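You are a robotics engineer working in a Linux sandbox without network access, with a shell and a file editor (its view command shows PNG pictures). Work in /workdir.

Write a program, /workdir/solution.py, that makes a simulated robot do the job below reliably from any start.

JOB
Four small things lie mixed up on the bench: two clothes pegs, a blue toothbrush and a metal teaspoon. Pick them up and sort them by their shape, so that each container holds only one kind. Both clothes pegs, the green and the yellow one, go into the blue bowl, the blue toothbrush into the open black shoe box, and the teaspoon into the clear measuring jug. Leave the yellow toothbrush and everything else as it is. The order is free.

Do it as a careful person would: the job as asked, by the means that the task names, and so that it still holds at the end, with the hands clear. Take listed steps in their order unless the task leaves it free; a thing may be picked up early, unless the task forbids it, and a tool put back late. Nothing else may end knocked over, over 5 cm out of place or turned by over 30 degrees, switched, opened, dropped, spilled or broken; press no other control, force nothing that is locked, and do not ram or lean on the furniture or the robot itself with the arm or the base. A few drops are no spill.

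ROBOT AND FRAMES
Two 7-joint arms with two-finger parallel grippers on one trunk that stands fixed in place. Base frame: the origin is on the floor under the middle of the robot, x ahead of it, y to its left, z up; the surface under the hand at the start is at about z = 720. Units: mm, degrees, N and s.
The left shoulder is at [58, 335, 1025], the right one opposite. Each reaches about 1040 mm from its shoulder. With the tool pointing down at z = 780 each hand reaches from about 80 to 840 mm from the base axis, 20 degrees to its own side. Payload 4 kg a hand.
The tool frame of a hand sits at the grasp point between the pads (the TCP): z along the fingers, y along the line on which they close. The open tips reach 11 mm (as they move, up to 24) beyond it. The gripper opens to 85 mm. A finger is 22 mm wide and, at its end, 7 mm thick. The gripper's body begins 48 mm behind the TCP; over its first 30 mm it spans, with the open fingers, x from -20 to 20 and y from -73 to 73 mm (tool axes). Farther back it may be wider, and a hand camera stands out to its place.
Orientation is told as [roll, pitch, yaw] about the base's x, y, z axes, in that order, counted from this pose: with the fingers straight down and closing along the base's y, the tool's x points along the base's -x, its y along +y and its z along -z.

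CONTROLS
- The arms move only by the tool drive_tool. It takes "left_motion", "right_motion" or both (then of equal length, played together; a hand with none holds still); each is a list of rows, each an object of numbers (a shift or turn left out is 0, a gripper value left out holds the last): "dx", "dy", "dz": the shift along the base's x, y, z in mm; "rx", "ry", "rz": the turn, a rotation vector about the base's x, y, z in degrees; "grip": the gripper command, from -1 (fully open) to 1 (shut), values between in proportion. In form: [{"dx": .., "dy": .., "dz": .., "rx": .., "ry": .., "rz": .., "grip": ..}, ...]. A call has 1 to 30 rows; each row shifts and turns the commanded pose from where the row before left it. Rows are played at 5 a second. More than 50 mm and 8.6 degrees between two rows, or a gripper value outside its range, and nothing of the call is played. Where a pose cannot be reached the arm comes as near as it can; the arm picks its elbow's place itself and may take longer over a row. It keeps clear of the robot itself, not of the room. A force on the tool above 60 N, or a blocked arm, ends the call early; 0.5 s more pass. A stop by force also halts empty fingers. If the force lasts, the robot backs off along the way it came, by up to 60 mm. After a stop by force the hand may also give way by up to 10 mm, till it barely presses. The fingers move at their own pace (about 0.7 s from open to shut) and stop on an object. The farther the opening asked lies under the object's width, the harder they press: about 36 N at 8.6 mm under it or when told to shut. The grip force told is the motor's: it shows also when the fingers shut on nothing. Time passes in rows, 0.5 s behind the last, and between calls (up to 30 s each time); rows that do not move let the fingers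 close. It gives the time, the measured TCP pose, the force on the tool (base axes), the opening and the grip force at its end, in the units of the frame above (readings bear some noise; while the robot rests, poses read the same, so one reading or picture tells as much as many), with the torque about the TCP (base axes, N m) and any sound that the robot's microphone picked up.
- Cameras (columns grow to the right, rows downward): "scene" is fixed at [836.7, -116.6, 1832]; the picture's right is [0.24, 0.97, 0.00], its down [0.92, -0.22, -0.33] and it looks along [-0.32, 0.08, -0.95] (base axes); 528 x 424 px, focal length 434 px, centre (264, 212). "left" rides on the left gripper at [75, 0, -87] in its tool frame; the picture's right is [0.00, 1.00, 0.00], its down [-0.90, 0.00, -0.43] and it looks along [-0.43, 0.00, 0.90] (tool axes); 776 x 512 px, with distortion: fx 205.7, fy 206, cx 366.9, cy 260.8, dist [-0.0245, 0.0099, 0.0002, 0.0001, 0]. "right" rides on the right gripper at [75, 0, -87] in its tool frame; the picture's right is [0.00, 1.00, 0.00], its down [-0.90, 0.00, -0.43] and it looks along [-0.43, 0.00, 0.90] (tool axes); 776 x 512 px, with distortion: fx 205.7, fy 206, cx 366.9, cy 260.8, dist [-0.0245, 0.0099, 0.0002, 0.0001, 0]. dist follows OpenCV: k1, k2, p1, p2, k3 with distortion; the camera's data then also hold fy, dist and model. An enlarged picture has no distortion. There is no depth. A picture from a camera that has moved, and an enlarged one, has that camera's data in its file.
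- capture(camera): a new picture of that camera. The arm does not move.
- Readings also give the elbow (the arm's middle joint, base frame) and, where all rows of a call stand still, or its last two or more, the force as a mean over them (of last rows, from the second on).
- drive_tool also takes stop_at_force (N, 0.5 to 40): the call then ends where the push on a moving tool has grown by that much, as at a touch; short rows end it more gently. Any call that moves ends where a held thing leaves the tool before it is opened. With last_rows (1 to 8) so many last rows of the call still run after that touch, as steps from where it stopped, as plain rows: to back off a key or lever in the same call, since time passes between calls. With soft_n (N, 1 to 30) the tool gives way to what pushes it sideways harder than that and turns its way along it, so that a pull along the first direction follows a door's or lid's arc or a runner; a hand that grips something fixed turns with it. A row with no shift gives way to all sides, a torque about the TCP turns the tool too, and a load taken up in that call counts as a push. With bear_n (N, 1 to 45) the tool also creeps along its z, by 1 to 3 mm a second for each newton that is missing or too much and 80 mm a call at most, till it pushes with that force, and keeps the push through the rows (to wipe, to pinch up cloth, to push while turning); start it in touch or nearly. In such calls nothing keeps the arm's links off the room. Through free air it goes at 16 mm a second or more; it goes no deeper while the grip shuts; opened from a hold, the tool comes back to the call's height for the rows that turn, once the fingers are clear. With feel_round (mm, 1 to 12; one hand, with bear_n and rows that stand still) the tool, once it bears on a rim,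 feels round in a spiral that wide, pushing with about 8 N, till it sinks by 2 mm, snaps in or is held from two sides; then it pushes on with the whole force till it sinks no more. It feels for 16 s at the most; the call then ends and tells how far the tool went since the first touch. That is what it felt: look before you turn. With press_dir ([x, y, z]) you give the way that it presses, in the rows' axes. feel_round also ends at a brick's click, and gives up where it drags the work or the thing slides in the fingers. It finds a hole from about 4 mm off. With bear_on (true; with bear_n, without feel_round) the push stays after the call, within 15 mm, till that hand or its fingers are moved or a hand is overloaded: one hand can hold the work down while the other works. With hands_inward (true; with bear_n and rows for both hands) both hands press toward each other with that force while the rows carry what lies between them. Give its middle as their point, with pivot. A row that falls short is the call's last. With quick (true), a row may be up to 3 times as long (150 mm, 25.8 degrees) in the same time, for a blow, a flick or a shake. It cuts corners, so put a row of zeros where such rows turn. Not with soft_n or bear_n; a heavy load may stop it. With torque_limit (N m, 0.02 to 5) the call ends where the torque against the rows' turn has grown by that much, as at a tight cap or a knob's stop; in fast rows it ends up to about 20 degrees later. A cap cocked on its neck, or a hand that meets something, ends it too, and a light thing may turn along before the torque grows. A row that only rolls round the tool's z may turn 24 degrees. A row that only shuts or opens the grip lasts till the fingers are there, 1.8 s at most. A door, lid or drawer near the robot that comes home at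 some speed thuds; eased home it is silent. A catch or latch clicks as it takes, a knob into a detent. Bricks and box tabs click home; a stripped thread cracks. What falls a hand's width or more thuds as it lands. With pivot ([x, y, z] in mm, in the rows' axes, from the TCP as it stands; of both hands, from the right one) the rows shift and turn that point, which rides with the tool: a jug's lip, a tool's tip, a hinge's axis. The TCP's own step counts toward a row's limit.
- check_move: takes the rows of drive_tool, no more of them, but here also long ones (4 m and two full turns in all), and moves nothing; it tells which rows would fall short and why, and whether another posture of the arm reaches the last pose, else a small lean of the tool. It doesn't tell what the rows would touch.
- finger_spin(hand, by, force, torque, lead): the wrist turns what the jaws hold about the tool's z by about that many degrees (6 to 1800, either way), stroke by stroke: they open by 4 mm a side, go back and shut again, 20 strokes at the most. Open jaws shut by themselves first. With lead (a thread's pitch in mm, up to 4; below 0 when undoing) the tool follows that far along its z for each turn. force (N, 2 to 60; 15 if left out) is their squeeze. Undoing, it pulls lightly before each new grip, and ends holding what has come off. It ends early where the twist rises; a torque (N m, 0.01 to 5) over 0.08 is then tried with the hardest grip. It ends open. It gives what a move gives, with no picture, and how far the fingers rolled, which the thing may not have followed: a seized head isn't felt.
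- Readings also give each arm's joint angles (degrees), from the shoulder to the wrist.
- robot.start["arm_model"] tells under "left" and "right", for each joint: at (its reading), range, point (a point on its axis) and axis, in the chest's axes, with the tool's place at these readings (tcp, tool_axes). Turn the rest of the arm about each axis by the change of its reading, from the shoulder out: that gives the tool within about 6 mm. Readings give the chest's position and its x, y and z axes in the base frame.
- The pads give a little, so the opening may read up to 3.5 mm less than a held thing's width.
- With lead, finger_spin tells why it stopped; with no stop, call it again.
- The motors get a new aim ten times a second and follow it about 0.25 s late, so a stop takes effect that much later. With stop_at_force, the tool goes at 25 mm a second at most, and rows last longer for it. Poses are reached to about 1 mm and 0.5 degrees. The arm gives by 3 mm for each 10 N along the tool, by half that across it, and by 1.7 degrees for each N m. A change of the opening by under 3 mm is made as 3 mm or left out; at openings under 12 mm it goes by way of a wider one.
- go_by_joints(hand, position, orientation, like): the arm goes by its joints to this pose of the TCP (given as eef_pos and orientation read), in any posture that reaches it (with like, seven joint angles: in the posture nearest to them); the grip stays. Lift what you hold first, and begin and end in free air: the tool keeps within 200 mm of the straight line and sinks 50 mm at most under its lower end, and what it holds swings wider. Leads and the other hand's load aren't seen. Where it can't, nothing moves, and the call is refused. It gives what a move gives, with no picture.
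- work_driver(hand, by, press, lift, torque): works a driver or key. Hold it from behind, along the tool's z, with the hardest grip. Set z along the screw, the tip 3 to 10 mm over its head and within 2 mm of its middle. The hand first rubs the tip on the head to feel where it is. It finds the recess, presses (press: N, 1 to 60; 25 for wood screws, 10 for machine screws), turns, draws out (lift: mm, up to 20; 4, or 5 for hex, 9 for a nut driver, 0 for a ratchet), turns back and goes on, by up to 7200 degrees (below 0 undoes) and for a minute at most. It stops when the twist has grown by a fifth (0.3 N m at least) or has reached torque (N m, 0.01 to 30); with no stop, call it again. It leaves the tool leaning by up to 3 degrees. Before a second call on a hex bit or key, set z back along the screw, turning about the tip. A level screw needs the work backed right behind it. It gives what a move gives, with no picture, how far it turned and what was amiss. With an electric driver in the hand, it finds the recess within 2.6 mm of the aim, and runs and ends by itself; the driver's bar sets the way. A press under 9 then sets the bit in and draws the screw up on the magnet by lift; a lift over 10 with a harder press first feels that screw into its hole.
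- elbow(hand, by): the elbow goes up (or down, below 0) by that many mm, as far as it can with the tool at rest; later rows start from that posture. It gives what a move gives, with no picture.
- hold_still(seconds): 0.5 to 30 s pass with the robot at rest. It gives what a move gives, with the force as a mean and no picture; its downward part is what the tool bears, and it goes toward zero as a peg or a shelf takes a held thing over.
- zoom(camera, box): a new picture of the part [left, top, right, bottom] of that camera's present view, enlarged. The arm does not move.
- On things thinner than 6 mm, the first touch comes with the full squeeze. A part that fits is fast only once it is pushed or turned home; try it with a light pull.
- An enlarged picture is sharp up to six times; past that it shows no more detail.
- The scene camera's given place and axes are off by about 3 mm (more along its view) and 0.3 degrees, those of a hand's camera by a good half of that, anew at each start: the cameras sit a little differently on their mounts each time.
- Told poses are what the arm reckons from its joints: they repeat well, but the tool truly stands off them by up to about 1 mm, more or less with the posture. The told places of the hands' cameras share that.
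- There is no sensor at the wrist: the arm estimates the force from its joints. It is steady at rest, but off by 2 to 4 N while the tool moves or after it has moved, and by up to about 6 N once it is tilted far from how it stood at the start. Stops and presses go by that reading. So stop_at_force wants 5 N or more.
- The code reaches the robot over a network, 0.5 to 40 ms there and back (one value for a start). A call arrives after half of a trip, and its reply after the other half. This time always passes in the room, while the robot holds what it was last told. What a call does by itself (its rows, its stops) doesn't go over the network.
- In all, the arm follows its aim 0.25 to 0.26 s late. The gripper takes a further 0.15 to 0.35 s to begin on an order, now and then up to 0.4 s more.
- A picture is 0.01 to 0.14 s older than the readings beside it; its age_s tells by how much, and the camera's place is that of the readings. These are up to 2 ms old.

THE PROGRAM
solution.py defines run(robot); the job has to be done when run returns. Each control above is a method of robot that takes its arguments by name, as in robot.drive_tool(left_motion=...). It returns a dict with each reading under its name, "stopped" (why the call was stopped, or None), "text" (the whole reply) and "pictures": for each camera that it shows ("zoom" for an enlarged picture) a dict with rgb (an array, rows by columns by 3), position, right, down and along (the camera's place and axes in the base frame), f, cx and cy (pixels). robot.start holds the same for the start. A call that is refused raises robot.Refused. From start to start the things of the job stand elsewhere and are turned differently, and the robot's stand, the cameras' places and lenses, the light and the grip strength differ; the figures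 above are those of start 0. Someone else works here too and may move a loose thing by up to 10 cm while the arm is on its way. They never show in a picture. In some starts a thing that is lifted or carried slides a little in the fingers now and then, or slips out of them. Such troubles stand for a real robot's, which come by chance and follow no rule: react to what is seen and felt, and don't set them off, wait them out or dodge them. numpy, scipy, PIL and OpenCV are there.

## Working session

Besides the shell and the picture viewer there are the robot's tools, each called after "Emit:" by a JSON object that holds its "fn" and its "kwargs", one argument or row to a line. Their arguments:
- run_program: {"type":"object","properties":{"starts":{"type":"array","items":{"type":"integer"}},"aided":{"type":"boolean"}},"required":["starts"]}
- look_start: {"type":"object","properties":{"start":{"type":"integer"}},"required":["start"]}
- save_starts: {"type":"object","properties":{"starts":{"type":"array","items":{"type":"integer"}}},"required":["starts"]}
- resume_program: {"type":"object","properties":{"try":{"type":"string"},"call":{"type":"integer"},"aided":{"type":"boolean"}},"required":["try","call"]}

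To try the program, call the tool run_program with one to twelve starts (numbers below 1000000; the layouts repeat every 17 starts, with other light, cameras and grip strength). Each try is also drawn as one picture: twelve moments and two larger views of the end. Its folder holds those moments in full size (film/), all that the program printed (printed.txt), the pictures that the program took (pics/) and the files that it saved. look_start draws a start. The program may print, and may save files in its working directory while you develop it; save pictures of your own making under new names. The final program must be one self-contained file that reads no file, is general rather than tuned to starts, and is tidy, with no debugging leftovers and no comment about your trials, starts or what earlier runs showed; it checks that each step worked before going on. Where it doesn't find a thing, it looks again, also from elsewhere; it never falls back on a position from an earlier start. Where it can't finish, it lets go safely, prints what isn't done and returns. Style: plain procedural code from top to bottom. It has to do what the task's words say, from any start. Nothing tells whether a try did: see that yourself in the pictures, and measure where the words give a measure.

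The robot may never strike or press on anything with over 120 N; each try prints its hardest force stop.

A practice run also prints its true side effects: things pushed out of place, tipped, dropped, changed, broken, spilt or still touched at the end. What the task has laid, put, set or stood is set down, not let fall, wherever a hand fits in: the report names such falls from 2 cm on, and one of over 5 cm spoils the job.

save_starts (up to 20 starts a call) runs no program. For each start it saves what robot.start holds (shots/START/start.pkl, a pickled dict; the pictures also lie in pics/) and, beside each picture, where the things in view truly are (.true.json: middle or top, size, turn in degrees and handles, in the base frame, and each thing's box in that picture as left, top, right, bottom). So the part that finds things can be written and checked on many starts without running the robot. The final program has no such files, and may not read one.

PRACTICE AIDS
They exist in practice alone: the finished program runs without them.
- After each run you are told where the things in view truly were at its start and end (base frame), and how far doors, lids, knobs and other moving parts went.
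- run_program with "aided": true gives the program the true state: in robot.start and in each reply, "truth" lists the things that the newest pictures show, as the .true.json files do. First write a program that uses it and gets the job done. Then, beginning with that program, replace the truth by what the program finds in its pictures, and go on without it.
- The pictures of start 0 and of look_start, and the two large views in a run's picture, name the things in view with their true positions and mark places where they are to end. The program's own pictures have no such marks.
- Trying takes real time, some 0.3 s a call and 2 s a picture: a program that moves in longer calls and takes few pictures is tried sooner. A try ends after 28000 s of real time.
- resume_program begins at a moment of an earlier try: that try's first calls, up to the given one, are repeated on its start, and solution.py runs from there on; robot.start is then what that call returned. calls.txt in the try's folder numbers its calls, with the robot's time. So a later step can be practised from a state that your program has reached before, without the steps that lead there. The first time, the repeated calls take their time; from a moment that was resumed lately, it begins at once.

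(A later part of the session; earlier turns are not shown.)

```bash
cd /workdir; cat dev/s5_job.py
```

```text
# ---------------------------------------------------------------- looking

def is_sorted(cell, name):
    return name in cell['things'] and holder(cell, cell['things'][name]['place'][:2]) == GOAL[name]


def sight(cell, view, name):
    """Look for a thing in a view: on the bench, within the arms' reach, and not where it was sought in vain."""
    distances = [np.linalg.norm(view['cells'] - shoulder, axis=-1) for shoulder in SHOULDER.values()]
    allowed = over_bench(view, cell['bounds'], [20, -25]) & (np.minimum(*distances) < 780)
    for container in set(GOAL.values()) & set(cell['fixtures']):
        allowed |= wall_distance(container, cell['fixtures'][container], view['cells']) < -10
    if view['from'] == 'scene':
        for spot in cell['in vain'][name]:
            allowed &= np.linalg.norm(view['cells'] - spot, axis=-1) > 60
    return find_thing(view, name, cell['fixtures'], allowed)


def survey(cell):
    """With both hands parked, find the fixtures and the things in the scene camera's view."""
    for hand in SIDE:
        park(cell, hand)
    rows, columns = cell['robot'].start['pictures']['scene']['rgb'].shape[:2]
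    boxes = [[left, top, left + columns // 2, top + rows // 2] for left in (0, columns // 2) for top in (0, rows // 2)]
    pictures = [cell['robot'].zoom(camera='scene', box=box)['pictures']['zoom'] for box in boxes]
    view = {**top_view(pictures, AREA_LOW, AREA_HIGH, 1.5, cell['tone']['scene']), 'from': 'scene'}
    cell['bounds'] = bench_bounds(view)
    for name in RIM:
        known = cell['fixtures'].get(name)
        place = find_fixture(view, name, *cell['bounds'], known)
        if place is not None and (known is None or np.linalg.norm(place[:2] - known[:2]) > 15):
            cell['fixtures'][name] = place
    cell['clutter'] = find_clutter(view, cell['bounds'], cell['fixtures'])
    for name in GOAL:
        thing = sight(cell, view, name)
        if thing and (thing['whole'] or not is_sorted(cell, name)):
            cell['things'][name] = thing
        elif not is_sorted(cell, name):
            cell['things'].pop(name, None)
    note('survey', {k: v.round() for k, v in cell['fixtures'].items()}, {k: (v['place'].round(), round(v['fit'], 2)) for k, v in cell['things'].items()})


def hover(cell, hand, xy, yaws=np.arange(0.0, 360, 15)):
    """Hold the hand's camera over a point, at the one of these yaws that is easiest for the arm."""
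    axes = turned('z', yaws) @ TOOL_DOWN
    outward = xy - 0.85 * LENS[0] * axes[:, :2, 0] - SHOULDER[hand]
    wanted = np.linalg.norm(outward, axis=1)
    distance = np.clip(wanted, 220, 670)
    positions = np.c_[SHOULDER[hand] + outward * (distance / wanted)[:, None], np.full(len(yaws), CRUISE)]
    yaw, middle = wrist_roll(hand, positions, axes)
    roll = wrap(yaw - middle)
    cost = (abs(wanted - distance) / 10 + abs(middle + roll - here(cell, hand)[3]) / 90 + np.maximum(abs(roll) - 120, 0) / 20
            + np.maximum(np.linalg.norm(positions[:, :2] - [450, 0], axis=1) - 400, 0) / 20)
    if hand in cell['load']:
        cost += np.maximum(cell['bounds'][0][0] + 120 - positions[:, 0], 0) / 30
    use(cell, hand)
    best = np.argmin(cost)
    if not travel(cell, hand, positions[best], axes[best]):
        return
    if arm_twist(cell, hand) > 60 and hand not in cell['load']:
        park(cell, hand)
        swing(cell, hand, *(positions[best] + 60 * UP).tolist(), float(yaws[best]))
        travel(cell, hand, positions[best], axes[best])
    elif arm_twist(cell, hand) > 25:
        cell['now'] = cell['robot'].elbow(hand=hand, by=200)


def take_picture(cell, hand, box=None):
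    """A picture from a hand's camera, or an enlarged part of it, with the camera's place corrected."""
    robot = cell['robot']
    reply = robot.zoom(camera=hand, box=box) if box else robot.capture(camera=hand)
    picture = reply['pictures']['zoom' if box else hand]
    return {**picture, 'position': picture['position'] + pose(cell, hand)[1] @ cell['mount'].get(hand, np.zeros(3))}


def shoot(cell, hand, xy):
    """An enlarged picture around a point, then the whole picture."""
    whole = take_picture(cell, hand)
    square = spread(np.r_[xy, here(cell, hand)[3]], lattice([-115, 115], [-115, 115]).reshape(-1, 2))
    pixels = np.clip(project(whole, np.c_[square, np.full(4, BENCH)]), 0, whole['rgb'].shape[1::-1])
    box = np.r_[pixels.min(0), pixels.max(0)].astype(int)
    return [take_picture(cell, hand, box.tolist()), whole] if min(box[2:] - box[:2]) > 40 else [whole]


def hand_view(cell, hand, pictures, xy, radius, step):
    grip = pose(cell, hand)[1], opening_of(cell, hand)
    return {**top_view(pictures, xy - radius, xy + radius, step, cell['tone'][hand], grip), 'from': hand}


def locate(cell, hand, picture, name):
    """A container's place in a hand's picture, near where it was last seen; None if that does not show it."""
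    xy = cell['fixtures'].get(name, picture['position'])[:2]
    view = hand_view(cell, hand, [picture], picture['position'][:2], 560, 2.5)
    place = find_fixture(view, name, xy - 160, xy + 160, cell['fixtures'].get(name))
    note('refit', name, xy.round(1), None if place is None else place.round(1), NOTE.get(name, [[]])[0][:2])
    return place


def look_around(cell, hand, xy, name):
    """From where the hand is, note what lies around a point. Gives the named thing if it is seen."""
    pictures = shoot(cell, hand, xy)
    for container in WALL:
        if container not in cell['fixtures'] or wall_distance(container, cell['fixtures'][container], xy) < 100:
            place = locate(cell, hand, pictures[-1], container)
            if place is not None:
                cell['fixtures'][container] = place
    view = hand_view(cell, hand, pictures, xy, 210, 1.0)
    seen = {other: sight(cell, view, other) for other in GOAL}
    jug = cell['fixtures'].get('jug')
    if not seen['teaspoon'] and jug is not None and np.linalg.norm(jug[:2] - xy) < 30:
        if metal_in_jug(view, jug):
            seen['teaspoon'] = {'place': jug, 'whole': False, 'fit': 0}
        note('metal', NOTE['metal'])
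    note('around', xy.round(), {k: (v['place'].round(1), round(v['fit'], 2)) for k, v in seen.items() if v})
    cell['things'].update({other: thing for other, thing in seen.items() if thing and (thing['whole'] or other == name)})
    return seen.get(name)


def inspect(cell, hand, name):
    """Find a thing's exact place from above; tells whether it was seen whole."""
    for _ in range(3):
        xy = cell['things'][name]['place'][:2]
        hover(cell, hand, xy)
        thing = look_around(cell, hand, xy, name)
        if thing is None:
            cell['in vain'][name].append(xy)
            del cell['things'][name]
            return False
        if thing['whole'] and np.linalg.norm(thing['place'][:2] - xy) < 45:
            break
    if hand not in cell['mount'] and thing['whole']:
        calibrate(cell, hand, name)
    return True


def calibrate(cell, hand, name):
    """Seen from two opposite yaws, a thing seems to shift by twice the error of the camera's place."""
    first, first_axes = cell['things'][name]['place'], pose(cell, hand)[1]
    hover(cell, hand, first[:2], here(cell, hand)[3:4] + 180)
    thing = look_around(cell, hand, first[:2], name)
    if thing and thing['whole'] and np.linalg.norm(thing['place'][:2] - first[:2]) < 16:
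        error = np.r_[first[:2] - thing['place'][:2], 0] / 2
        cell['mount'][hand] = -error @ first_axes
        note('mount', hand, cell['mount'][hand].round(1))
        look_around(cell, hand, first[:2], name)


def nearer_hand(xy):
    return 'left' if xy[1] > 0 else 'right'


def check_container(cell, hand, name):
    """Look into a thing's container; tells whether it lies there."""
    xy = cell['fixtures'][GOAL[name]][:2]
    hover(cell, hand, xy)
    cell['things'].pop(name, None)
    look_around(cell, hand, xy, name)
    return is_sorted(cell, name)


def search(cell, name):
    """Go over the bench with the hands' cameras till a thing or a container is found."""
    for xy in SEARCH_SPOTS + [cell['bounds'][0][0], 0]:
        if name in cell['things'] or name in cell['fixtures']:
            return
        hover(cell, nearer_hand(xy), xy)
        look_around(cell, nearer_hand(xy), xy, name)


# ---------------------------------------------------------------- the job

def holding(cell, hand, grasp):
    return max(2.5, grasp['width'] - 14) < opening_of(cell, hand) < grasp['width'] + 6


def let_go(cell, hand, opening):
    set_opening(cell, hand, opening)
    cell['load'].pop(hand, None)
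    rise(cell, hand)


def put_back(cell, hand):
    """If the hand still holds its thing, lay that where it was taken from."""
    grasp = cell['load'][hand]
    if holding(cell, hand, grasp):
        travel(cell, hand, grasp['position'], grasp['axes'])
        feel_to(cell, hand, grasp['position'], grasp['axes'])
    let_go(cell, hand, release_opening(grasp))


def worst_grasp(cell, name):
    """The cost over which a thing is rather dragged clear first; it grows with each drag."""
    return 10 + 5 * cell['dragged'].count(name)


def choose_hand(cell, name):
    """The hand with the better grasp and the nearer container; for a hemmed-in thing, the nearer hand."""
    costs = {}
    for hand in SIDE:
        grasps = plan_grasps(cell, hand, name)
        if grasps and grasps[0]['cost'] < worst_grasp(cell, name):
            span = np.linalg.norm(cell['fixtures'][GOAL[name]][:2] - SHOULDER[hand])
            across = -SIDE[hand] * cell['fixtures'][GOAL[name]][1]
            costs[hand] = grasps[0]['cost'] + span / 200 + min(max(across - 150, 0) / 20, 6)
        else:
            costs[hand] = worst_grasp(cell, name) + np.linalg.norm(cell['things'][name]['place'][:2] - SHOULDER[hand]) / 50
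        costs[hand] += 5 * cell['failed'].count((name, hand))
    note('hands', name, costs)
    return min(costs, key=costs.get)


def drag(cell, hand, name):
    """Draw a hemmed-in thing into the open under the shut fingers; tells whether that could be tried."""
    plan = first_reachable(cell, hand, plan_drags(cell, hand, name))
    if plan is None:
        return False
    note('EVENT drag', name, round(plan['cost'], 1), plan['NOTE'], plan['shift'].round())
    set_opening(cell, hand, 0)
    if travel(cell, hand, plan['position'], plan['axes']) and feel_to(cell, hand, plan['position'] + 8 * UP, plan['axes']):
        shift_hand(cell, hand, -16 * UP, 2, stop_at_force=7)
        note('touch', (pose(cell, hand)[0] - plan['position']).round(1), cell['now'][hand + '_contact_force'])
        shift_hand(cell, hand, plan['shift'], 4, bear_n=12, press_dir=[0, 0, -1])
        note('dragged', (pose(cell, hand)[0] - plan['position']).round(1), cell['now'][hand + '_contact_force'])
        cell['things'][name]['place'][:2] += plan['shift'][:2]
    rise(cell, hand)
    return True


def pick(cell, hand, name):
    """Take a thing up. Gives the grasp, or None with the hand empty and clear."""
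    grasp = first_reachable(cell, hand, plan_grasps(cell, hand, name))
    if grasp is None or grasp['cost'] > worst_grasp(cell, name):
        cell['dragged'].append(name)
        if drag(cell, hand, name):
            return None
    if grasp is None:
        cell['failed'].append((name, hand))
        park(cell, hand)
        return None
    note('grasp', name, hand, round(grasp['cost'], 1), grasp['NOTE'])
    place, axes = cell['things'][name]['place'], grasp['axes']
    set_opening(cell, hand, grasp['opening'])
    if not (travel(cell, hand, grasp['position'], axes) and feel_to(cell, hand, grasp['position'] + 5 * UP, axes)):
        let_go(cell, hand, grasp['opening'])
        return None

    # It may have been moved meanwhile. Where a doubt has once proved idle, the hand goes on.
    picture = take_picture(cell, hand)
    doubted = cell['doubted'].pop(name, None)
    there = still_there(hand_view(cell, hand, [picture], place[:2], 130, 0.8), name, place)
    note('still', NOTE['still'], there)
    if not there and (doubted is None or np.linalg.norm(doubted[:2] - place[:2]) > 8):
        note('EVENT doubt', NOTE['still'])
        cell['doubted'][name] = place
        let_go(cell, hand, grasp['opening'])
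        return None

    # Feel for the surface, and allow for the tips growing longer as they shut.
    shift_hand(cell, hand, -(grasp['closing'] + 13) * UP, 2, stop_at_force=7)
    note('touch', (pose(cell, hand)[0] - grasp['position']).round(1), grasp['closing'].round(1))
    if grasp['closing'] > 1.5:
        shift_hand(cell, hand, grasp['closing'] * UP)
    set_opening(cell, hand, max(grasp['width'] - 20, 0))
    note('shut', (pose(cell, hand)[0] - grasp['position']).round(1), opening_of(cell, hand), cell['now'][hand + '_contact_force'])
    if not holding(cell, hand, grasp):
        let_go(cell, hand, grasp['opening'])
        return None
    cell['load'][hand] = {**grasp, 'middle': place[:2]}
    del cell['things'][name]
    return grasp


def aim(cell, hand, name, grasp):
    """Carry a thing over its container and find that anew; tells whether it is seen."""
    goal = GOAL[name]
    for _ in range(3):
        xy = cell['fixtures'][goal][:2]
        hover(cell, hand, xy)
        if not holding(cell, hand, grasp):
            return False
        place = locate(cell, hand, take_picture(cell, hand), goal)
        if place is None:
            return False
        cell['fixtures'][goal] = place
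        if np.linalg.norm(place[:2] - xy) < 25:
            return True
    return False


def set_down(cell, hand, name, grasp, goal, most_drop):
    """Lower the held thing and let go of it; tells whether that was done."""
    plan = first_reachable(cell, hand, plan_set_downs(cell, hand, name, grasp, goal, most_drop))
    if plan is None:
        return False
    note('set down', name, goal, round(plan['cost'], 1), plan['NOTE'])
    if not travel(cell, hand, plan['position'], plan['axes']) or not holding(cell, hand, grasp):
        return False
    if goal:
        # From just over the rim, see that the container has not been moved meanwhile.
        feel_to(cell, hand, plan['position'] + (RIM[goal] + 10) * UP, plan['axes'])
        place = locate(cell, hand, take_picture(cell, hand), goal)
        if place is not None and np.linalg.norm(place[:2] - cell['fixtures'][goal][:2]) > 25:
            note('EVENT container moved')
            cell['fixtures'][goal] = place
            return False
    if holding(cell, hand, grasp):
        feel_to(cell, hand, plan['position'] + UP, plan['axes'])
    note('lowered', (pose(cell, hand)[0] - plan['position']).round(1), opening_of(cell, hand), cell['now'][hand + '_contact_force'])
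    if not holding(cell, hand, grasp) or np.linalg.norm(pose(cell, hand)[0] - plan['position']) > 16:
        return False
    let_go(cell, hand, release_opening(grasp))
    cell['things'][name] = {'place': np.r_[plan['middle'], 0], 'whole': False, 'fit': 0}
    return True


def deliver(cell, name):
    """One go at bringing a thing into its container, or at least to a better spot to take it from."""
    hand = choose_hand(cell, name)
    grasp = inspect(cell, hand, name) and not is_sorted(cell, name) and pick(cell, hand, name)
    if not grasp:
        return
    most_drop = 15 if cell['moved'].count(name) < 2 else 35
    plans = plan_set_downs(cell, hand, name, grasp, GOAL[name], most_drop)
    note('direct', plans and (plans[0]['cost'], plans[0]['NOTE']))
    if plans and plans[0]['cost'] < most_drop * 0.8:
        for _ in range(2):
            if (holding(cell, hand, grasp) and aim(cell, hand, name, grasp)
                    and set_down(cell, hand, name, grasp, GOAL[name], most_drop)):
                check_container(cell, hand, name)
                return
    if holding(cell, hand, grasp):
        cell['moved'].append(name)
        if cell['moved'].count(name) > 1:
            cell['failed'].append((name, hand))
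    for _ in range(2):
        if holding(cell, hand, grasp) and set_down(cell, hand, name, grasp, None, 0):
            return
    note('lost or stuck', opening_of(cell, hand))
    put_back(cell, hand)
    survey(cell)


def unfinished(cell):
    """The things that are not in their containers and are still worth a go."""
    return [name for name, goal in GOAL.items()
            if goal in cell['fixtures'] and not is_sorted(cell, name) and cell['goes'].count(name) < MOST_GOES]


def sort_all(cell):
    survey(cell)
    for container in WALL:
        search(cell, container)
    while unfinished(cell):
        name = unfinished(cell)[0]
        cell['goes'].append(name)
        if name not in cell['things']:
            survey(cell)
        if name not in cell['things']:
            check_container(cell, nearer_hand(cell['fixtures'][GOAL[name]]), name)
            search(cell, name)
        if name in cell['things'] and not is_sorted(cell, name):
            deliver(cell, name)
        if not unfinished(cell):
            survey(cell)


def run(robot):
    cell = {'robot': robot, 'now': robot.start, 'tone': {}, 'mount': {}, 'fixtures': {}, 'things': {}, 'load': {},
            'in vain': {name: [] for name in GOAL}, 'doubted': {}, 'goes': [], 'failed': [], 'dragged': [], 'moved': []}
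    DEBUG['cell'] = cell
    for camera, picture in robot.start['pictures'].items():
        grip = (pose(cell, camera)[1], opening_of(cell, camera)) if camera in SIDE else None
        cell['tone'][camera] = bench_tone(picture, grip)
    try:
        sort_all(cell)
    except robot.Refused as refusal:
        print('The robot refused a call:', refusal)
        for hand in list(cell['load']):
            put_back(cell, hand)
    for name, goal in GOAL.items():
        if not is_sorted(cell, name):
            print(f'Not done: the {name} is not in the {goal}.')
```

```bash
cd /workdir; cut -c1-260 runs/018_start102/log.txt | head -120; cat dev/stress.py
```

```text
3 left travel [ 300. 430. 1130. 65. 0. 0.] off [-0.5 0.5 0.3] J [-25.3, -7.5, -1.8, 97.8, -0.4, 89.6, 138.3] w 85.1
5 right travel [ 300. -430. 1130. -65. 0. 0.] off [ 0. -0.5 -0.5] J [5.0, -8.8, 23.3, 98.5, 3.2, 89.7, 133.0] w 85.1
5 survey {bowl: ([642., 262., 0.]), box: ([733., -30., 98.]), jug: ([ 432., -298., 0.]), rack: ([ 732., -370., 90.])} {green peg: (([ 431., 241., -113.]), 0.98), yellow peg: (([506., 140., 21.]), 0.36), toothbrush: (([424., 97., -74.]), 0.46), teaspoon: (([520
5 hands green peg {left: 2.9435925329433763, right: 9.787132628969303}
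15 left travel [463. 296. 930. 60. 0. 0.] off [ 0.6 -0.1 -1.4] J [-5.8, 21.6, -14.2, 103.9, 6.4, 55.5, 108.9] w 85.1
15 around [431. 241.] {green peg: (([ 431.6, 237.2, -112.6]), 0.96), yellow peg: (([532.1, 139. , 10.9]), 0.95)}
22 left travel [400. 182. 930. 240. 0. 0.] off [-0.9 1.9 0.7] J [37.3, 16.5, 18.0, 111.0, -6.4, 53.7, -76.3] w 85.1
22 around [432. 237.] {green peg: (([ 431.8, 242.3, -112.7]), 0.96), yellow peg: (([532.7, 144.2, 11. ]), 0.96)}
22 mount left [-2.2 1.2 0. ]
22 around [432. 237.] {green peg: (([ 431.8, 239.8, -112.7]), 0.96), yellow peg: (([532.7, 141.8, 11.1]), 0.96)}
22 grasp green peg left 0.0 (0, 43.0, 0, 0.0, 0.0, 0.0, 0.0, 9.7, 63)
27 left travel [432. 240. 930. 247. 0. 0.] off [-0.3 -0. 0.5] J [30.0, 18.2, 21.2, 108.9, -7.8, 54.4, -72.7] w 43.2
35 still [1. 0.] True
37 left stopped: stopped in row 7 (left hand): the force on the tool changed by as much as was asked; the commanded pose now lies on the rows line, as far along as the tool got [431.5, 239.0, 742.5] [0.4, 0.4, 1.1]
37 touch [-0.3 -0.8 -2.2] 2.1
39 shut [-1. -0.6 0.2] 13.5 [-0.4, 0.6, 0.4]
39 direct (0.6713150000849337, (0.0, 0.0, 45.0, 0.0, 0.0, 15))
42 EVENT dropped at [575. 213. 929.]
45 lost or stuck 0.0
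52 left travel [ 300. 430. 1130. 65. 0. 0.] off [0.7 0.3 0.1] J [-8.0, -8.0, 12.7, 98.2, 1.4, 89.5, 135.7] w 26.7
52 survey {bowl: ([642., 262., 0.]), box: ([733., -30., 98.]), jug: ([ 432., -298., 0.]), rack: ([ 732., -370., 90.])} {yellow peg: (([506., 140., 20.]), 0.36), toothbrush: (([437., 49., -74.]), 0.84), teaspoon: (([520., 8., 85.]), 0.64), green peg: (([631., 1
52 hands green peg {left: 22.15635793830971, right: 24.792459525905983}
62 left travel [663. 188. 930. 60. 0. 0.] off [ 0.5 0.1 -0.6] J [13.9, 48.2, 1.4, 53.9, -0.7, 78.1, 107.0] w 26.7
62 refit bowl [642.2 262.2] [643.4 263.9 0. ] [0.85 0.82]
62 refit box [732.8 -30.2] [738.9 -29.7 99.1] [0.7 0.36]
62 around [631. 133.] {green peg: (([ 633.3, 130.4, -165.5]), 0.96), yellow peg: (([528.5, 145. , 11.2]), 0.95)}
69 left travel [ 300. 430. 1130. 65. 0. 0.] off [-0.9 -0.7 1.2] J [-10.5, -8.1, 10.3, 98.1, 1.3, 89.7, 136.1] w 26.7
69 hands green peg {left: 32.21149096993701, right: 29.79920745508059}
74 right travel [ 583. 81. 930. -135. 0. 0.] off [ 0.2 0.7 -0.7] J [40.6, 56.6, 8.9, 36.6, -7.4, 87.0, 9.7] w 85.1
74 refit bowl [643.4 263.9] [643.4 260.5 0. ] [0.9 0.37]
74 refit box [738.9 -29.7] [735.4 -30.9 98.4] [0.9 0.5]
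74 around [633. 130.] {green peg: (([ 633. , 128.4, -165.6]), 0.98), yellow peg: (([529.7, 142.9, 11.1]), 0.96), teaspoon: (([522.2, 8.3, 84. ]), 0.54)}
81 right travel [576. 90. 930. 45. 0. 0.] off [ 0.2 -0.7 0.4] J [29.8, 60.1, -35.9, 35.7, 30.4, 89.7, 175.4] w 85.1
82 refit bowl [643.4 260.5] None [0.46 0.27]
82 refit box [735.4 -30.9] [734.9 -32.1 98.4] [0.72 0.52]
82 around [633. 128.] {green peg: (([629.5, 129.1, 19. ]), 0.98), yellow peg: (([529.5, 143.5, 11.2]), 0.98), teaspoon: (([521.5, 4.3, 84. ]), 0.48)}
82 mount right [-1. -1.5 0. ]
82 refit bowl [643.4 260.5] None [0.46 0.32]
82 refit box [734.9 -32.1] [736. -31.4 99.1] [0.72 0.53]
82 around [633. 128.] {green peg: (([631.3, 128.8, 19. ]), 0.99), yellow peg: (([531.1, 143. , 11.2]), 0.99), teaspoon: (([522.6, 4. , 84.5]), 0.48)}
90 right travel [ 300. -430. 1130. -65. 0. 0.] off [-1. -1.3 -0.3] J [-31.4, -7.4, -6.8, 97.8, -0.9, 89.5, 139.7] w 85.1
90 hands green peg {left: 37.18463044886216, right: 39.74782032147633}
95 left travel [663. 184. 930. 60. 0. 0.] off [ 0.8 1.4 -0.4] J [13.0, 48.3, -0.6, 53.8, 0.2, 78.0, 106.3] w 26.7
95 refit bowl [643.4 260.5] [642.9 263.8 0. ] [0.84 0.75]
95 refit box [736. -31.4] [738.3 -29.6 98.9] [0.71 0.36]
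95 around [631. 129.] {green peg: (([ 633.2, 130.4, -165.6]), 0.96), yellow peg: (([528.2, 144.9, 11.1]), 0.96)}
102 left travel [ 300. 430. 1130. 65. 0. 0.] off [ 0. -1. 0.3] J [-10.3, -8.1, 10.4, 98.3, 1.3, 89.4, 135.7] w 26.7
102 hands green peg {left: 47.21024583264277, right: 44.798358943173795}
108 right travel [ 583. 81. 930. -135. 0. 0.] off [0. 0.3 0.5] J [34.4, 57.2, -13.6, 36.4, 11.6, 87.1, 2.2] w 85.1
108 refit bowl [642.9 263.8] [641.4 260. 0. ] [0.89 0.36]
108 refit box [738.3 -29.6] [733.1 -31.3 98.4] [0.9 0.49]
108 around [633. 130.] {green peg: (([ 631.1, 128.5, -165.6]), 0.98), yellow peg: (([527.6, 143.1, 11.1]), 0.97), teaspoon: (([521.1, 9.3, 84. ]), 0.55)}
114 right travel [ 300. -430. 1130. -65. 0. 0.] off [-0.9 0.1 0. ] J [-26.5, -7.6, -2.7, 98.0, -0.5, 89.4, 138.7] w 85.1
114 hands green peg {left: 52.18243228572367, right: 54.74130066149114}
120 left travel [663. 184. 930. 60. 0. 0.] off [-0.3 0.4 0.8] J [13.2, 48.3, -0.6, 53.6, 0.4, 78.5, 106.3] w 26.7
120 refit bowl [641.4 260. ] [642.9 263.5 0. ] [0.84 0.81]
120 refit box [733.1 -31.3] [738.3 -29.6 98.9] [0.71 0.36]
120 around [631. 129.] {green peg: (([ 633.2, 130.4, -165.6]), 0.96), yellow peg: (([528.2, 145. , 11.1]), 0.95)}
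126 left travel [ 300. 430. 1130. 65. 0. 0.] off [-2.1 0.1 -0.8] J [-10.5, -8.4, 10.7, 98.8, 1.2, 89.1, 136.2] w 26.7
126 hands green peg {left: 62.20942049412795, right: 59.797110600852115}
132 right travel [ 583. 81. 930. -135. 0. 0.] off [ 0.1 -0.6 0.9] J [34.4, 57.3, -13.1, 36.0, 11.0, 87.5, 3.2] w 85.1
132 refit bowl [642.9 263.5] [641.9 260. 0. ] [0.89 0.34]
132 refit box [738.3 -29.6] [733.6 -30.8 98.4] [0.9 0.52]
132 around [633. 130.] {green peg: (([ 631.6, 128.8, -165.6]), 0.98), yellow peg: (([527.8, 143.2, 11.1]), 0.97), teaspoon: (([521. , 10.1, 84.5]), 0.53)}
138 right travel [ 300. -430. 1130. -65. 0. 0.] off [-0.7 0.1 -0.3] J [-25.7, -7.5, -2.1, 98.0, -0.5, 89.4, 138.3] w 85.1
138 hands green peg {left: 67.19043087344082, right: 69.75207390286855}
143 left travel [663. 184. 930. 60. 0. 0.] off [ 0.4 -0.1 0.5] J [13.5, 48.7, -0.1, 52.9, 0.4, 79.0, 106.0] w 26.7
143 refit bowl [641.9 260. ] [643.1 263.5 0. ] [0.84 0.79]
143 refit box [733.6 -30.8] [738.1 -29.6 98.9] [0.71 0.36]
143 around [632. 129.] {green peg: (([ 632.6, 130.1, -165.7]), 0.96), yellow peg: (([527.9, 144.8, 11.1]), 0.95)}
151 left travel [ 300. 430. 1130. 65. 0. 0.] off [ 0.6 -0.5 -1.4] J [-12.5, -7.9, 8.9, 98.5, 0.8, 89.1, 136.2] w 26.7
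151 hands green peg {left: 77.20138511913215, right: 74.78503974593804}
156 right travel [ 583. 81. 930. -135. 0. 0.] off [-0.5 0.4 0.1] J [34.6, 57.2, -12.6, 36.3, 10.5, 87.1, 3.1] w 85.1
156 refit bowl [643.1 263.5] [642.8 262. 0. ] [0.88 0.32]
156 refit box [738.1 -29.6] [734.1 -30.3 98.2] [0.9 0.51]
156 around [633. 130.] {green peg: (([ 631.8, 128.8, -165.6]), 0.98), yellow peg: (([528. , 143.3, 11.2]), 0.97), teaspoon: (([520.9, 9.3, 85. ]), 0.56)}
163 right travel [ 300. -430. 1130. -65. 0. 0.] off [ 1.1 0.1 -0.3] J [-25.0, -7.4, -1.7, 98.0, -0.4, 89.2, 138.3] w 85.1
163 hands green peg {left: 82.19423162427526, right: 84.75521658657858}
168 left travel [664. 184. 930. 60. 0. 0.] off [-1.4 -0.3 0.2] J [12.7, 47.8, -1.9, 54.8, 1.3, 77.2, 105.9] w 26.7
168 refit bowl [642.8 262. ] [642.8 264.3 0. ] [0.84 0.78]
168 refit box [734.1 -30.3] [738.1 -29.6 98.7] [0.71 0.37]
168 around [632. 129.] {green peg: (([ 633. , 130.5, -165.6]), 0.96), yellow peg: (([528. , 145.1, 11.2]), 0.96)}
176 left travel [ 300. 430. 1130. 65. 0. 0.] off [-0.1 -0.6 0.1] J [-11.9, -7.7, 8.9, 98.0, 1.4, 89.8, 135.6] w 26.7
176 hands green peg {left: 92.20592763100157, right: 89.79600011140501}
181 right travel [ 583. 81. 930. -135. 0. 0.] off [-0.4 1. -0.2] J [34.8, 57.3, -12.0, 36.1, 10.0, 87.1, 3.2] w 85.1
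181 refit bowl [642.8 264.3] [641.1 261.4 0. ] [0.9 0.34]
181 refit box [738.1 -29.6] [733.4 -30.1 98.5] [0.9 0.5]
181 around [633. 130.] {green peg: (([ 631.3, 129.1, -165.6]), 0.98), yellow peg: (([527.7, 143.5, 11.1]), 0.97), teaspoon: (([520.5, 9.4, 84.5]), 0.53)}
188 right travel [ 300. -430. 1130. -65. 0. 0.] off [-0.7 -0.4 0.9] J [-24.4, -7.5, -1.2, 97.8, -0.1, 89.7, 138.2] w 85.1
188 hands green peg {left: 97.18292678538972, right: 99.75267683982271}
192 left travel [663. 184. 930. 60. 0. 0.] off [-0.2 -1.3 -0.6] J [12.9, 48.3, -1.7, 53.9, 1.4, 77.9, 105.6] w 26.7
192 refit bowl [641.1 261.4] [643.3 263.6 0. ] [0.84 0.83]
192 refit box [733.4 -30.1] [739.1 -30.1 98.9] [0.7 0.36]
192 around [631. 129.] {green peg: (([ 633.4, 130.3, -165.5]), 0.96), yellow peg: (([528.5, 144.9, 11.2]), 0.95)}
199 left travel [ 300. 430. 1130. 65. 0. 0.] off [-0.3 0.7 0.2] J [-14.2, -7.8, 7.6, 98.1, 0.8, 89.5, 136.8] w 26.7
199 hands green peg {left: 107.21416496630617, right: 104.79901015627595}
205 right travel [ 583. 81. 930. -135. 0. 0.] off [-0.8 -1.4 1.7] J [34.7, 56.8, -11.9, 36.7, 10.1, 87.0, 3.3] w 85.1
205 refit bowl [643.3 263.6] [642.8 261.8 0. ] [0.88 0.34]
205 refit box [739.1 -30.1] [733.8 -30.6 98.4] [0.89 0.49]
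205 around [633. 130.] {green peg: (([ 631.7, 128.9, -165.6]), 0.98), yellow peg: (([527.9, 143.3, 11.1]), 0.97), teaspoon: (([520.6, 9. , 84.5]), 0.56)}
212 right travel [ 300. -430. 1130. -65. 0. 0.] off [ 1.4 -0.2 -1.6] J [-24.2, -6.9, -1.1, 97.8, -0.1, 89.5, 137.8] w 85.1
212 hands green peg {left: 112.19145173095023, right: 114.75457522372298}
218 left travel [664. 184. 930. 60. 0. 0.] off [0.1 0. 0.8] J [12.2, 48.5, -2.8, 53.3, 1.9, 78.5, 105.5] w 26.7
218 refit bowl [642.8 261.8] [643.3 264. 0. ] [0.84 0.79]
218 refit box [733.8 -30.6] [738.5 -29.9 98.9] [0.72 0.37]
218 around [632. 129.] {green peg: (([ 633.3, 130.4, -165.6]), 0.96), yellow peg: (([528.4, 145. , 11.1]), 0.95)}
224 left travel [ 300. 430. 1130. 65. 0. 0.] off [-0.9 0. -0.1] J [-12.8, -8.0, 8.6, 98.3, 1.0, 89.4, 136.3] w 26.7
224 hands green peg {left: 122.21236403654254, right: 119.80064099937522}
231 right travel [ 583. 81. 930. -135. 0. 0.] off [-0.4 -0.8 0.4] J [34.6, 57.7, -13.1, 35.2, 11.2, 88.2, 2.8] w 85.1
231 refit bowl [643.3 264. ] [642.8 261.5 0. ] [0.88 0.35]
231 refit box [738.5 -29.9] [733.3 -30.4 98.4] [0.89 0.5 ]
231 around [633. 130.] {green peg: (([ 631.7, 128.9, -165.6]), 0.98), yellow peg: (([528.3, 143.3, 11.1]), 0.97), teaspoon: (([520.2, 8.7, 84. ]), 0.56)}
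238 right travel [ 300. -430. 1130. -65. 0. 0.] off [-0.7 1.7 -0.3] J [-25.5, -7.5, -2.2, 98.0, -0.5, 89.6, 138.3] w 85.1
238 hands green peg {left: 127.19132926118087, right: 129.75595227387402}
243 left travel [664. 184. 930. 60. 0. 0.] off [-0.1 -0.5 -1.6] J [12.4, 48.4, -2.7, 53.9, 2.0, 77.8, 105.0] w 26.7
243 refit bowl [642.8 261.5] [643.3 264.2 0. ] [0.84 0.79]
243 refit box [733.3 -30.4] [738.5 -29.2 98.9] [0.71 0.36]
243 around [632. 129.] {green peg: (([ 633.6, 130.6, -165.6]), 0.96), yellow peg: (([528.5, 145.1, 11.1]), 0.96)}
249 left travel [ 300. 430. 1130. 65. 0. 0.] off [-1.4 2. 1.4] J [-14.9, -8.0, 7.0, 98.1, 1.0, 89.5, 137.3] w 26.7
249 hands yellow peg {left: 2.9478328056387464, right: 9.898128251379129}


# ---- development only: drop things on purpose to exercise the recovery
import time as _time
_rng = np.random.default_rng(int(_time.time() * 1000) % 2 ** 31)
_drive, _pick = drive, pick
_count = {}
def pick(cell, hand, name):
    g = _pick(cell, hand, name)
    DEBUG['slip'] = None
    if g:
        _count[name] = _count.get(name, 0) + 1
        if _count[name] <= (1 if name == 'green peg' else 2): DEBUG['slip'] = int(_rng.integers(3, 28))
    return g
def drive(cell, hand, rows, **o):
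    k = DEBUG.get('slip')
    if hand in cell['load'] and k is not None and 'grip' not in rows[0]:
        if len(rows) >= k:
            _drive(cell, hand, rows[:k], **o); DEBUG['slip'] = None
            note('EVENT dropped at', pose(cell, hand)[0].round())
            _drive(cell, hand, [{'grip': -1}]); _drive(cell, hand, [{'grip': 1}])
            return False
        DEBUG['slip'] = k - len(rows)
    return _drive(cell, hand, rows, **o)
```

```bash
cd /workdir; ls runs/018_start102; sed -n '120,260p' runs/018_start102/log.txt | grep -v travel | cut -c1-220; cat runs/018_start102/printed.txt | cut -c1-400 | tail -20
```

```text
calls.txt
film
film.png
log.txt
pics
printed.txt
solution.py
249 hands yellow peg {left: 2.9478328056387464, right: 9.898128251379129}
253 refit bowl [643.3 264.2] [642.8 261. 0. ] [0.73 0.38]
253 refit box [738.5 -29.2] [738.2 -30.2 98.1] [0.67 0.45]
253 around [528. 145.] {green peg: (([ 635.2, 129.9, -165.5]), 0.94), yellow peg: (([529.9, 144.4, 11.1]), 0.97)}
253 grasp yellow peg left 0.0 (0, 43.0, 0, 0.0, 0.0, 0.0, 180.0, 9.7, 27)
269 still [0.99 0. ] True
271 left stopped: stopped in row 7 (left hand): the force on the tool changed by as much as was asked; the commanded pose now lies on the rows line, as far along as the tool got [530.1, 144.4, 742.7] [0.1, 0.6, 2.0]
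271 touch [ 0.2 0. -2. ] 2.1
273 shut [-0.8 -0.2 0.1] 13.5 [0.2, -0.8, 2.0]
273 direct (0.6636786222122002, (0.0, 0.0, 225.0, 0.0, 0.0, 15))
276 refit bowl [642.8 261. ] [614.1 298.2 0. ] [0.75 0.38]
278 refit bowl [614.1 298.2] [614.1 297.5 0. ] [0.86 0.72]
278 set down yellow peg bowl 0.9 (0.0, 0.0, 225.0, 0.0, 0.0, 15)
281 EVENT dropped at [584. 290. 930.]
285 lost or stuck 0.0
289 survey {bowl: ([614., 298., 0.]), box: ([738., -30., 98.]), jug: ([ 432., -298., 0.]), rack: ([ 732., -370., 90.])} {toothbrush: (([424., 96., -74.]), 0.46), teaspoon: (([520., 9., 84.]), 0.63), green peg: (([631., 1
289 hands toothbrush {left: 3.8601913165023314, right: 3.726845448901792}
300 around [424. 96.] {toothbrush: (([437.1, 45.9, -74.1]), 0.86), teaspoon: (([518.1, 5. , 84. ]), 0.74)}
304 around [437. 46.] {toothbrush: (([437.4, 45.8, -74. ]), 0.86), teaspoon: (([518.9, 4.6, 84. ]), 0.73)}
304 grasp toothbrush right 0.0 (0, 40.0, 0, 0.0, 0.0, 0.0, 0.0, 9.7, 65)
316 still [1. 0.] True
318 right stopped: stopped in row 8 (right hand): the force on the tool changed by as much as was asked; the commanded pose now lies on the rows line, as far along as the tool got [438.0, 44.9, 742.4] [-1.7, 0.0, 3.2]
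318 touch [ 0.6 -0.9 -2.4] 1.8
321 shut [-0.4 -0.4 -0.5] 11.9 [-1.4, 0.5, 1.4]
321 direct (2.2699999999999996, (0.0, 0.0, 240.0, 12.0, 0.0, 19))
325 refit box [738.2 -30.2] [734.4 -29.7 98.3] [0.93 0.43]
325 set down toothbrush box 2.3 (0.0, 0.0, 240.0, 12.0, 0.0, 19)
327 EVENT dropped at [696. -54. 933.]
330 lost or stuck 0.0
336 survey {bowl: ([614., 298., 0.]), box: ([734., -30., 98.]), jug: ([ 432., -298., 0.]), rack: ([ 732., -370., 90.])} {teaspoon: (([520., 8., 85.]), 0.65), green peg: (([631., 132., 19.]), 1.0), yellow peg: (([619., 29
336 hands teaspoon {left: 11.746893113817555, right: 1.878232413733721}
345 around [520. 8.] {green peg: (([624.7, 126.9, 20. ]), 0.88), teaspoon: (([519.5, 4.9, 85. ]), 0.73)}
345 grasp teaspoon right 0.0 (0, 35.0, -26, 0.0, 0.0, -40.0, 180.0, 6.3, 21)
359 still [1. 0.] True
361 right stopped: stopped in row 7 (right hand): the force on the tool changed by as much as was asked; the commanded pose now lies on the rows line, as far along as the tool got [516.4, -36.2, 744.8] [-0.2, 0.0, 3.0]
361 touch [ 0.6 0.5 -1.3] 0.9
362 shut [-0.3 1.5 -0.4] 8.2 [-0.9, 0.7, 4.0]
362 direct (6.300000830720802, (-22.0, 0.0, 30.0, 64.0, 0.0, 6))
370 refit jug [ 431.8 -297.8] [ 431.3 -303.1 0. ] [0.85 0.62]
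370 set down teaspoon jug 6.3 (-22.0, 0.0, 30.0, 64.0, 0.0, 6)
373 EVENT dropped at [ 460. -350. 998.]
377 lost or stuck 0.0
381 survey {bowl: ([614., 298., 0.]), box: ([734., -30., 98.]), jug: ([ 431., -303., 0.]), rack: ([ 732., -370., 90.])} {green peg: (([631., 133., 19.]), 1.0), yellow peg: (([620., 296., 136.]), 0.97), toothbrush: (([ 75
381 survey {bowl: ([614., 298., 0.]), box: ([734., -30., 98.]), jug: ([ 431., -303., 0.]), rack: ([ 732., -370., 90.])} {green peg: (([631., 132., 19.]), 1.0), yellow peg: (([619., 296., 135.]), 0.97), toothbrush: (([ 75
393 refit jug [ 431.3 -303.1] [ 431.3 -303.3 0. ] [0.82 0.56]
393 metal 713.0
393 around [ 431. -303.] {teaspoon: (([ 431.3, -303.3, 0. ]), 0)}
397 survey {bowl: ([614., 298., 0.]), box: ([734., -30., 98.]), jug: ([ 431., -303., 0.]), rack: ([ 732., -370., 90.])} {green peg: (([631., 132., 19.]), 1.0), yellow peg: (([620., 296., 136.]), 0.97), toothbrush: (([ 75
Not done: the green peg is not in the bowl.
```

```bash
cd /workdir; grep -n "stopped\|EVENT" runs/018_start116/log.txt | grep -v "as much as was asked" | cut -c1-250 | head -20; grep -n -B8 -A3 "60 N\|above\|overload" runs/018_start116/log.txt | cut -c1-250 | head -60
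```

```text
18:47 EVENT dropped at [502. 235. 929.]
61:147 EVENT dropped at [472. 138. 929.]
78:196 EVENT dropped at [569. 152. 931.]
101:260 EVENT dropped at [365. -16. 929.]
119:301 EVENT dropped at [ 635. -100. 930.]
134:341 EVENT dropped at [ 561. -495. 980.]
140:366 EVENT short [3. 4. 3.] t_finger_force: 0.1 / right_joint angles: [-8.2, 51.3, 43.1, 55.9, -31.6, 81.3, -16.8] / right_elbow: [387.1, -383.8, 1284.1] / right joints allow a turn about the tools z of: [170.0, -210.0] / chest position: [-0.2, 0.
145:373 EVENT short [-5. -4. -4.] 18.9 / right_finger_force: 0.1 / right_joint angles: [9.8, 1.5, 22.2, 130.6, -2.9, 49.2, -46.1] / right_elbow: [74.0, -333.0, 1444.9] / right joints allow a turn about the tools z of: [130.0, -220.0] / chest position
172:428 EVENT short [3. 2. 4.] t_finger_force: 0.1 / right_joint angles: [-11.4, 62.7, 68.1, 42.5, -55.0, 94.6, -9.3] / right_elbow: [427.1, -414.2, 1212.1] / right joints allow a turn about the tools z of: [160.0, -190.0] / chest position: [-0.2, 0.
175:434 EVENT swing right 990 [40.2, -16.0, 45.1]
204:504 right stopped: stopped in row 21 (right hand): the force on the tool passed its limit at 60 N (the readings are from after the stop); the commanded pose is now the measured one [579.4, -684.7, 954.0] [-2.2, 1.2, 0.2]
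196-477 refit bowl [573.8 113.5] [573.8 114.7 0. ] [0.93 0.85]
197-477 around [556. 170.] {green peg: (([ 586.8, 109.7, -130.7]), 0.97), yellow peg: (([579.5, 106.4, 144.7]), 0.94)}
198-482 left travel [494. 396. 930. 165. 0. 0.] off [ 0.5 -0.1 0. ] J [22.8, 29.5, 47.0, 98.9, -23.9, 62.2, 46.7] w 26.7
199-484 around [556. 380.] {}
200-488 left travel [304. 365. 930. 240. 0. 0.] off [-0.6 -0.4 -0.3] J [25.6, 0.1, 34.3, 130.9, 0.2, 48.7, -51.7] w 26.7
201-488 around [336. 420.] {}
202-495 left travel [ 300. 430. 1130. 65. 0. 0.] off [-0.6 0.5 1. ] J [56.5, -20.9, 53.6, 99.2, 17.1, 93.4, 111.4] w 26.7
203-495 survey {bowl: ([574., 115., 0.]), box: ([620., -92., -0.]), jug: ([ 665., -769., 0.]), rack: ([ 632., -421., 90.])} {green peg: (([ 587., 110., -131.]), 0.97), yellow peg: (([579., 106., 145.]), 0.94), toothbrush: (([ 633., -102., -162.]), 0.
204:504 right stopped: stopped in row 21 (right hand): the force on the tool passed its limit at 60 N (the readings are from after the stop); the commanded pose is now the measured one [579.4, -684.7, 954.0] [-2.2, 1.2, 0.2]
205-504 refit jug [ 665.4 -769.4] None [0.46 0.14]
206-504 metal 787.0
207-504 around [ 665. -769.] {teaspoon: (([ 665.4, -769.4, 0. ]), 0)}
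```

View /workdir/runs/018_start116/film.png

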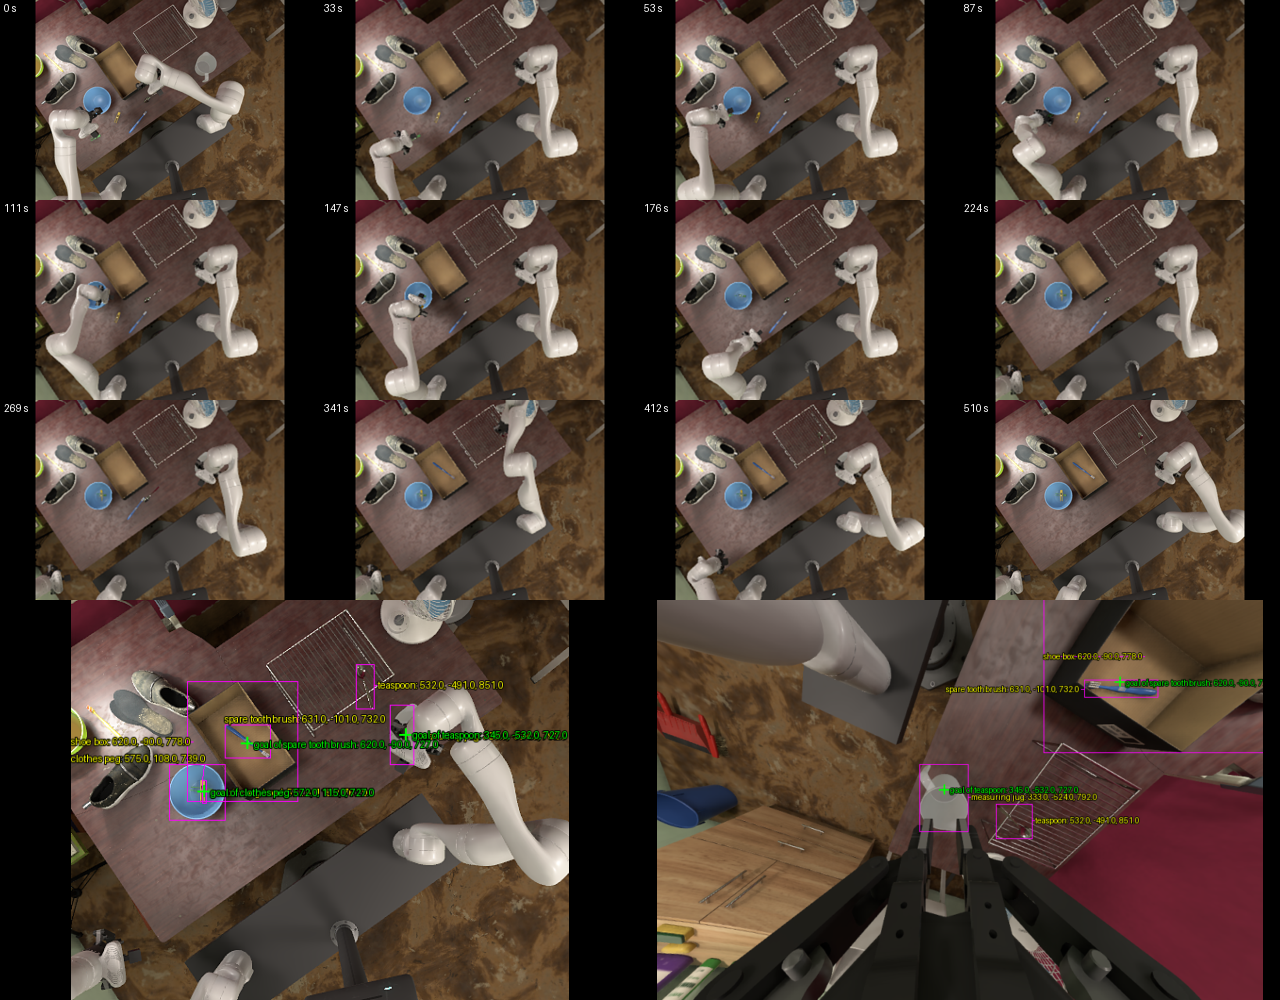

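```bash
cd /workdir; grep -n "survey" runs/018_start116/log.txt | sed -e 's/{green.*//; s/{yellow.*//; s/{tooth.*//; s/{teasp.*//' | cut -c1-200; sed -n '124,146p' runs/018_start116/log.txt | cut -c1-200; grep -n "jug" runs/018_start116/log.txt | grep -v survey | cut -c1-160
```

```text
3:6 survey {bowl: ([548., 143., 0.]), box: ([616., -86., 0.]), jug: ([ 651., -661., 0.]), rack: ([ 632., -421., 90.])} 
21:55 survey {bowl: ([548., 143., 0.]), box: ([616., -86., 0.]), jug: ([ 651., -661., 0.]), rack: ([ 632., -421., 90.])} 
64:155 survey {bowl: ([571., 113., 0.]), box: ([616., -86., 0.]), jug: ([ 651., -661., 0.]), rack: ([ 632., -421., 90.])} 
81:205 survey {bowl: ([574., 114., 0.]), box: ([616., -86., 0.]), jug: ([ 651., -661., 0.]), rack: ([ 632., -421., 90.])} 
82:205 survey {bowl: ([574., 114., 0.]), box: ([616., -86., 0.]), jug: ([ 651., -661., 0.]), rack: ([ 632., -421., 90.])} 
104:269 survey {bowl: ([573., 114., 0.]), box: ([616., -86., 0.]), jug: ([ 651., -661., 0.]), rack: ([ 632., -421., 90.])} 
122:311 survey {bowl: ([573., 114., 0.]), box: ([621., -92., -0.]), jug: ([ 651., -661., 0.]), rack: ([ 632., -421., 90.])} 
137:351 survey {bowl: ([573., 114., 0.]), box: ([621., -92., -0.]), jug: ([ 651., -661., 0.]), rack: ([ 632., -421., 90.])} 
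138:351 survey {bowl: ([573., 114., 0.]), box: ([621., -92., -0.]), jug: ([ 651., -661., 0.]), rack: ([ 632., -421., 90.])} 
170:418 survey {bowl: ([574., 114., 0.]), box: ([620., -91., 0.]), jug: ([ 660., -721., 0.]), rack: ([ 632., -421., 90.])} 
203:495 survey {bowl: ([574., 115., 0.]), box: ([620., -92., -0.]), jug: ([ 665., -769., 0.]), rack: ([ 632., -421., 90.])} 
209:510 survey {bowl: ([574., 115., 0.]), box: ([620., -92., -0.]), jug: ([ 665., -769., 0.]), rack: ([ 632., -421., 90.])} 
319 right travel [ 420. -211. 930. -60. 0. 0.] off [-0.2 -1. 0.4] J [20.4, 17.2, 2.8, 109.2, -0.5, 53.4, 102.6] w 23.9
319 refit box [620.7 -92.2] [621.2 -91.7 -0.1] [0.89 0.54]
319 around [ 388. -156.] {teaspoon: (([ 394. , -162. , 103.5]), 0.72)}
319 grasp teaspoon right 0.1 (0, 35.0, -26, 0.0, 0.0, -40.0, 180.0, 6.3, 16)
324 right travel [ 404. -203. 930. -76. 39. 9.] off [0.3 0.2 0.3] J [-10.2, 26.5, -0.7, 111.7, -39.8, 66.3, 137.7] w 34.7
332 still [0.97 0. ] True
334 right stopped: stopped in row 6 (right hand): the force on the tool changed by as much as was asked; the commanded pose now lies on the rows line, as far along as the tool got [404.3, -202.7, 744.
334 touch [ 0.5 -0.1 -1.4] 0.9
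336 shut [ 0.7 -0.2 -0.9] 8.4 [0.6, 1.4, 2.5]
336 direct (9.820124842119071, (-22.0, 0.0, 105.0, 64.0, 0.0, 6))
341 EVENT dropped at [ 561. -495. 980.]
345 lost or stuck 0.0
351 right travel [ 300. -430. 1130. -65. 0. 0.] off [ 0.8 -1.1 -0.7] J [-3.6, -8.1, 15.7, 98.4, 2.6, 89.4, 134.4] w 18.9
351 survey {bowl: ([573., 114., 0.]), box: ([621., -92., -0.]), jug: ([ 651., -661., 0.]), rack: ([ 632., -421., 90.])} {green peg: (([ 586., 111., -131.]), 0.98), yellow peg: (([578., 110., 145.]), 0
351 survey {bowl: ([573., 114., 0.]), box: ([621., -92., -0.]), jug: ([ 651., -661., 0.]), rack: ([ 632., -421., 90.])} {green peg: (([ 586., 111., -131.]), 0.98), yellow peg: (([578., 110., 145.]), 0
366 right travel [ 620. -606. 930. -240. 0. 0.] off [2.8 4.1 3.4] J [-8.2, 51.3, 43.1, 55.9, -31.6, 81.3, -16.8] w 18.9
366 EVENT short [3. 4. 3.] t_finger_force: 0.1 / right_joint angles: [-8.2, 51.3, 43.1, 55.9, -31.6, 81.3, -16.8] / right_elbow: [387.1, -383.8, 1284.1] / right joints allow a turn about the tools z o
367 right travel [ 620. -606. 930. -240. 0. 0.] off [1. 0.4 1.4] J [-9.3, 51.9, 42.7, 54.8, -31.9, 82.4, -16.6] w 18.9
369 refit jug [ 651.4 -660.8] [ 659.9 -721.4 0. ] [0.64 0.27]
369 around [ 651. -661.] {}
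373 right travel [ 304. -365. 930. -240. 0. 0.] off [-4.8 -4.2 -4.2] J [9.8, 1.5, 22.2, 130.6, -2.9, 49.2, -46.1] w 18.9
373 EVENT short [-5. -4. -4.] 18.9 / right_finger_force: 0.1 / right_joint angles: [9.8, 1.5, 22.2, 130.6, -2.9, 49.2, -46.1] / right_elbow: [74.0, -333.0, 1444.9] / right joints allow a turn about th
374 right travel [ 304. -365. 930. -240. 0. 0.] off [0.3 0.2 0.3] J [11.6, 0.6, 20.6, 130.3, -0.6, 49.0, -50.8] w 18.9
142:369 refit jug [ 651.4 -660.8] [ 659.9 -721.4 0. ] [0.64 0.27]
177:443 refit jug [ 659.9 -721.4] [ 665.4 -769.4 0. ] [0.59 0.17]
205:504 refit jug [ 665.4 -769.4] None [0.46 0.14]
```

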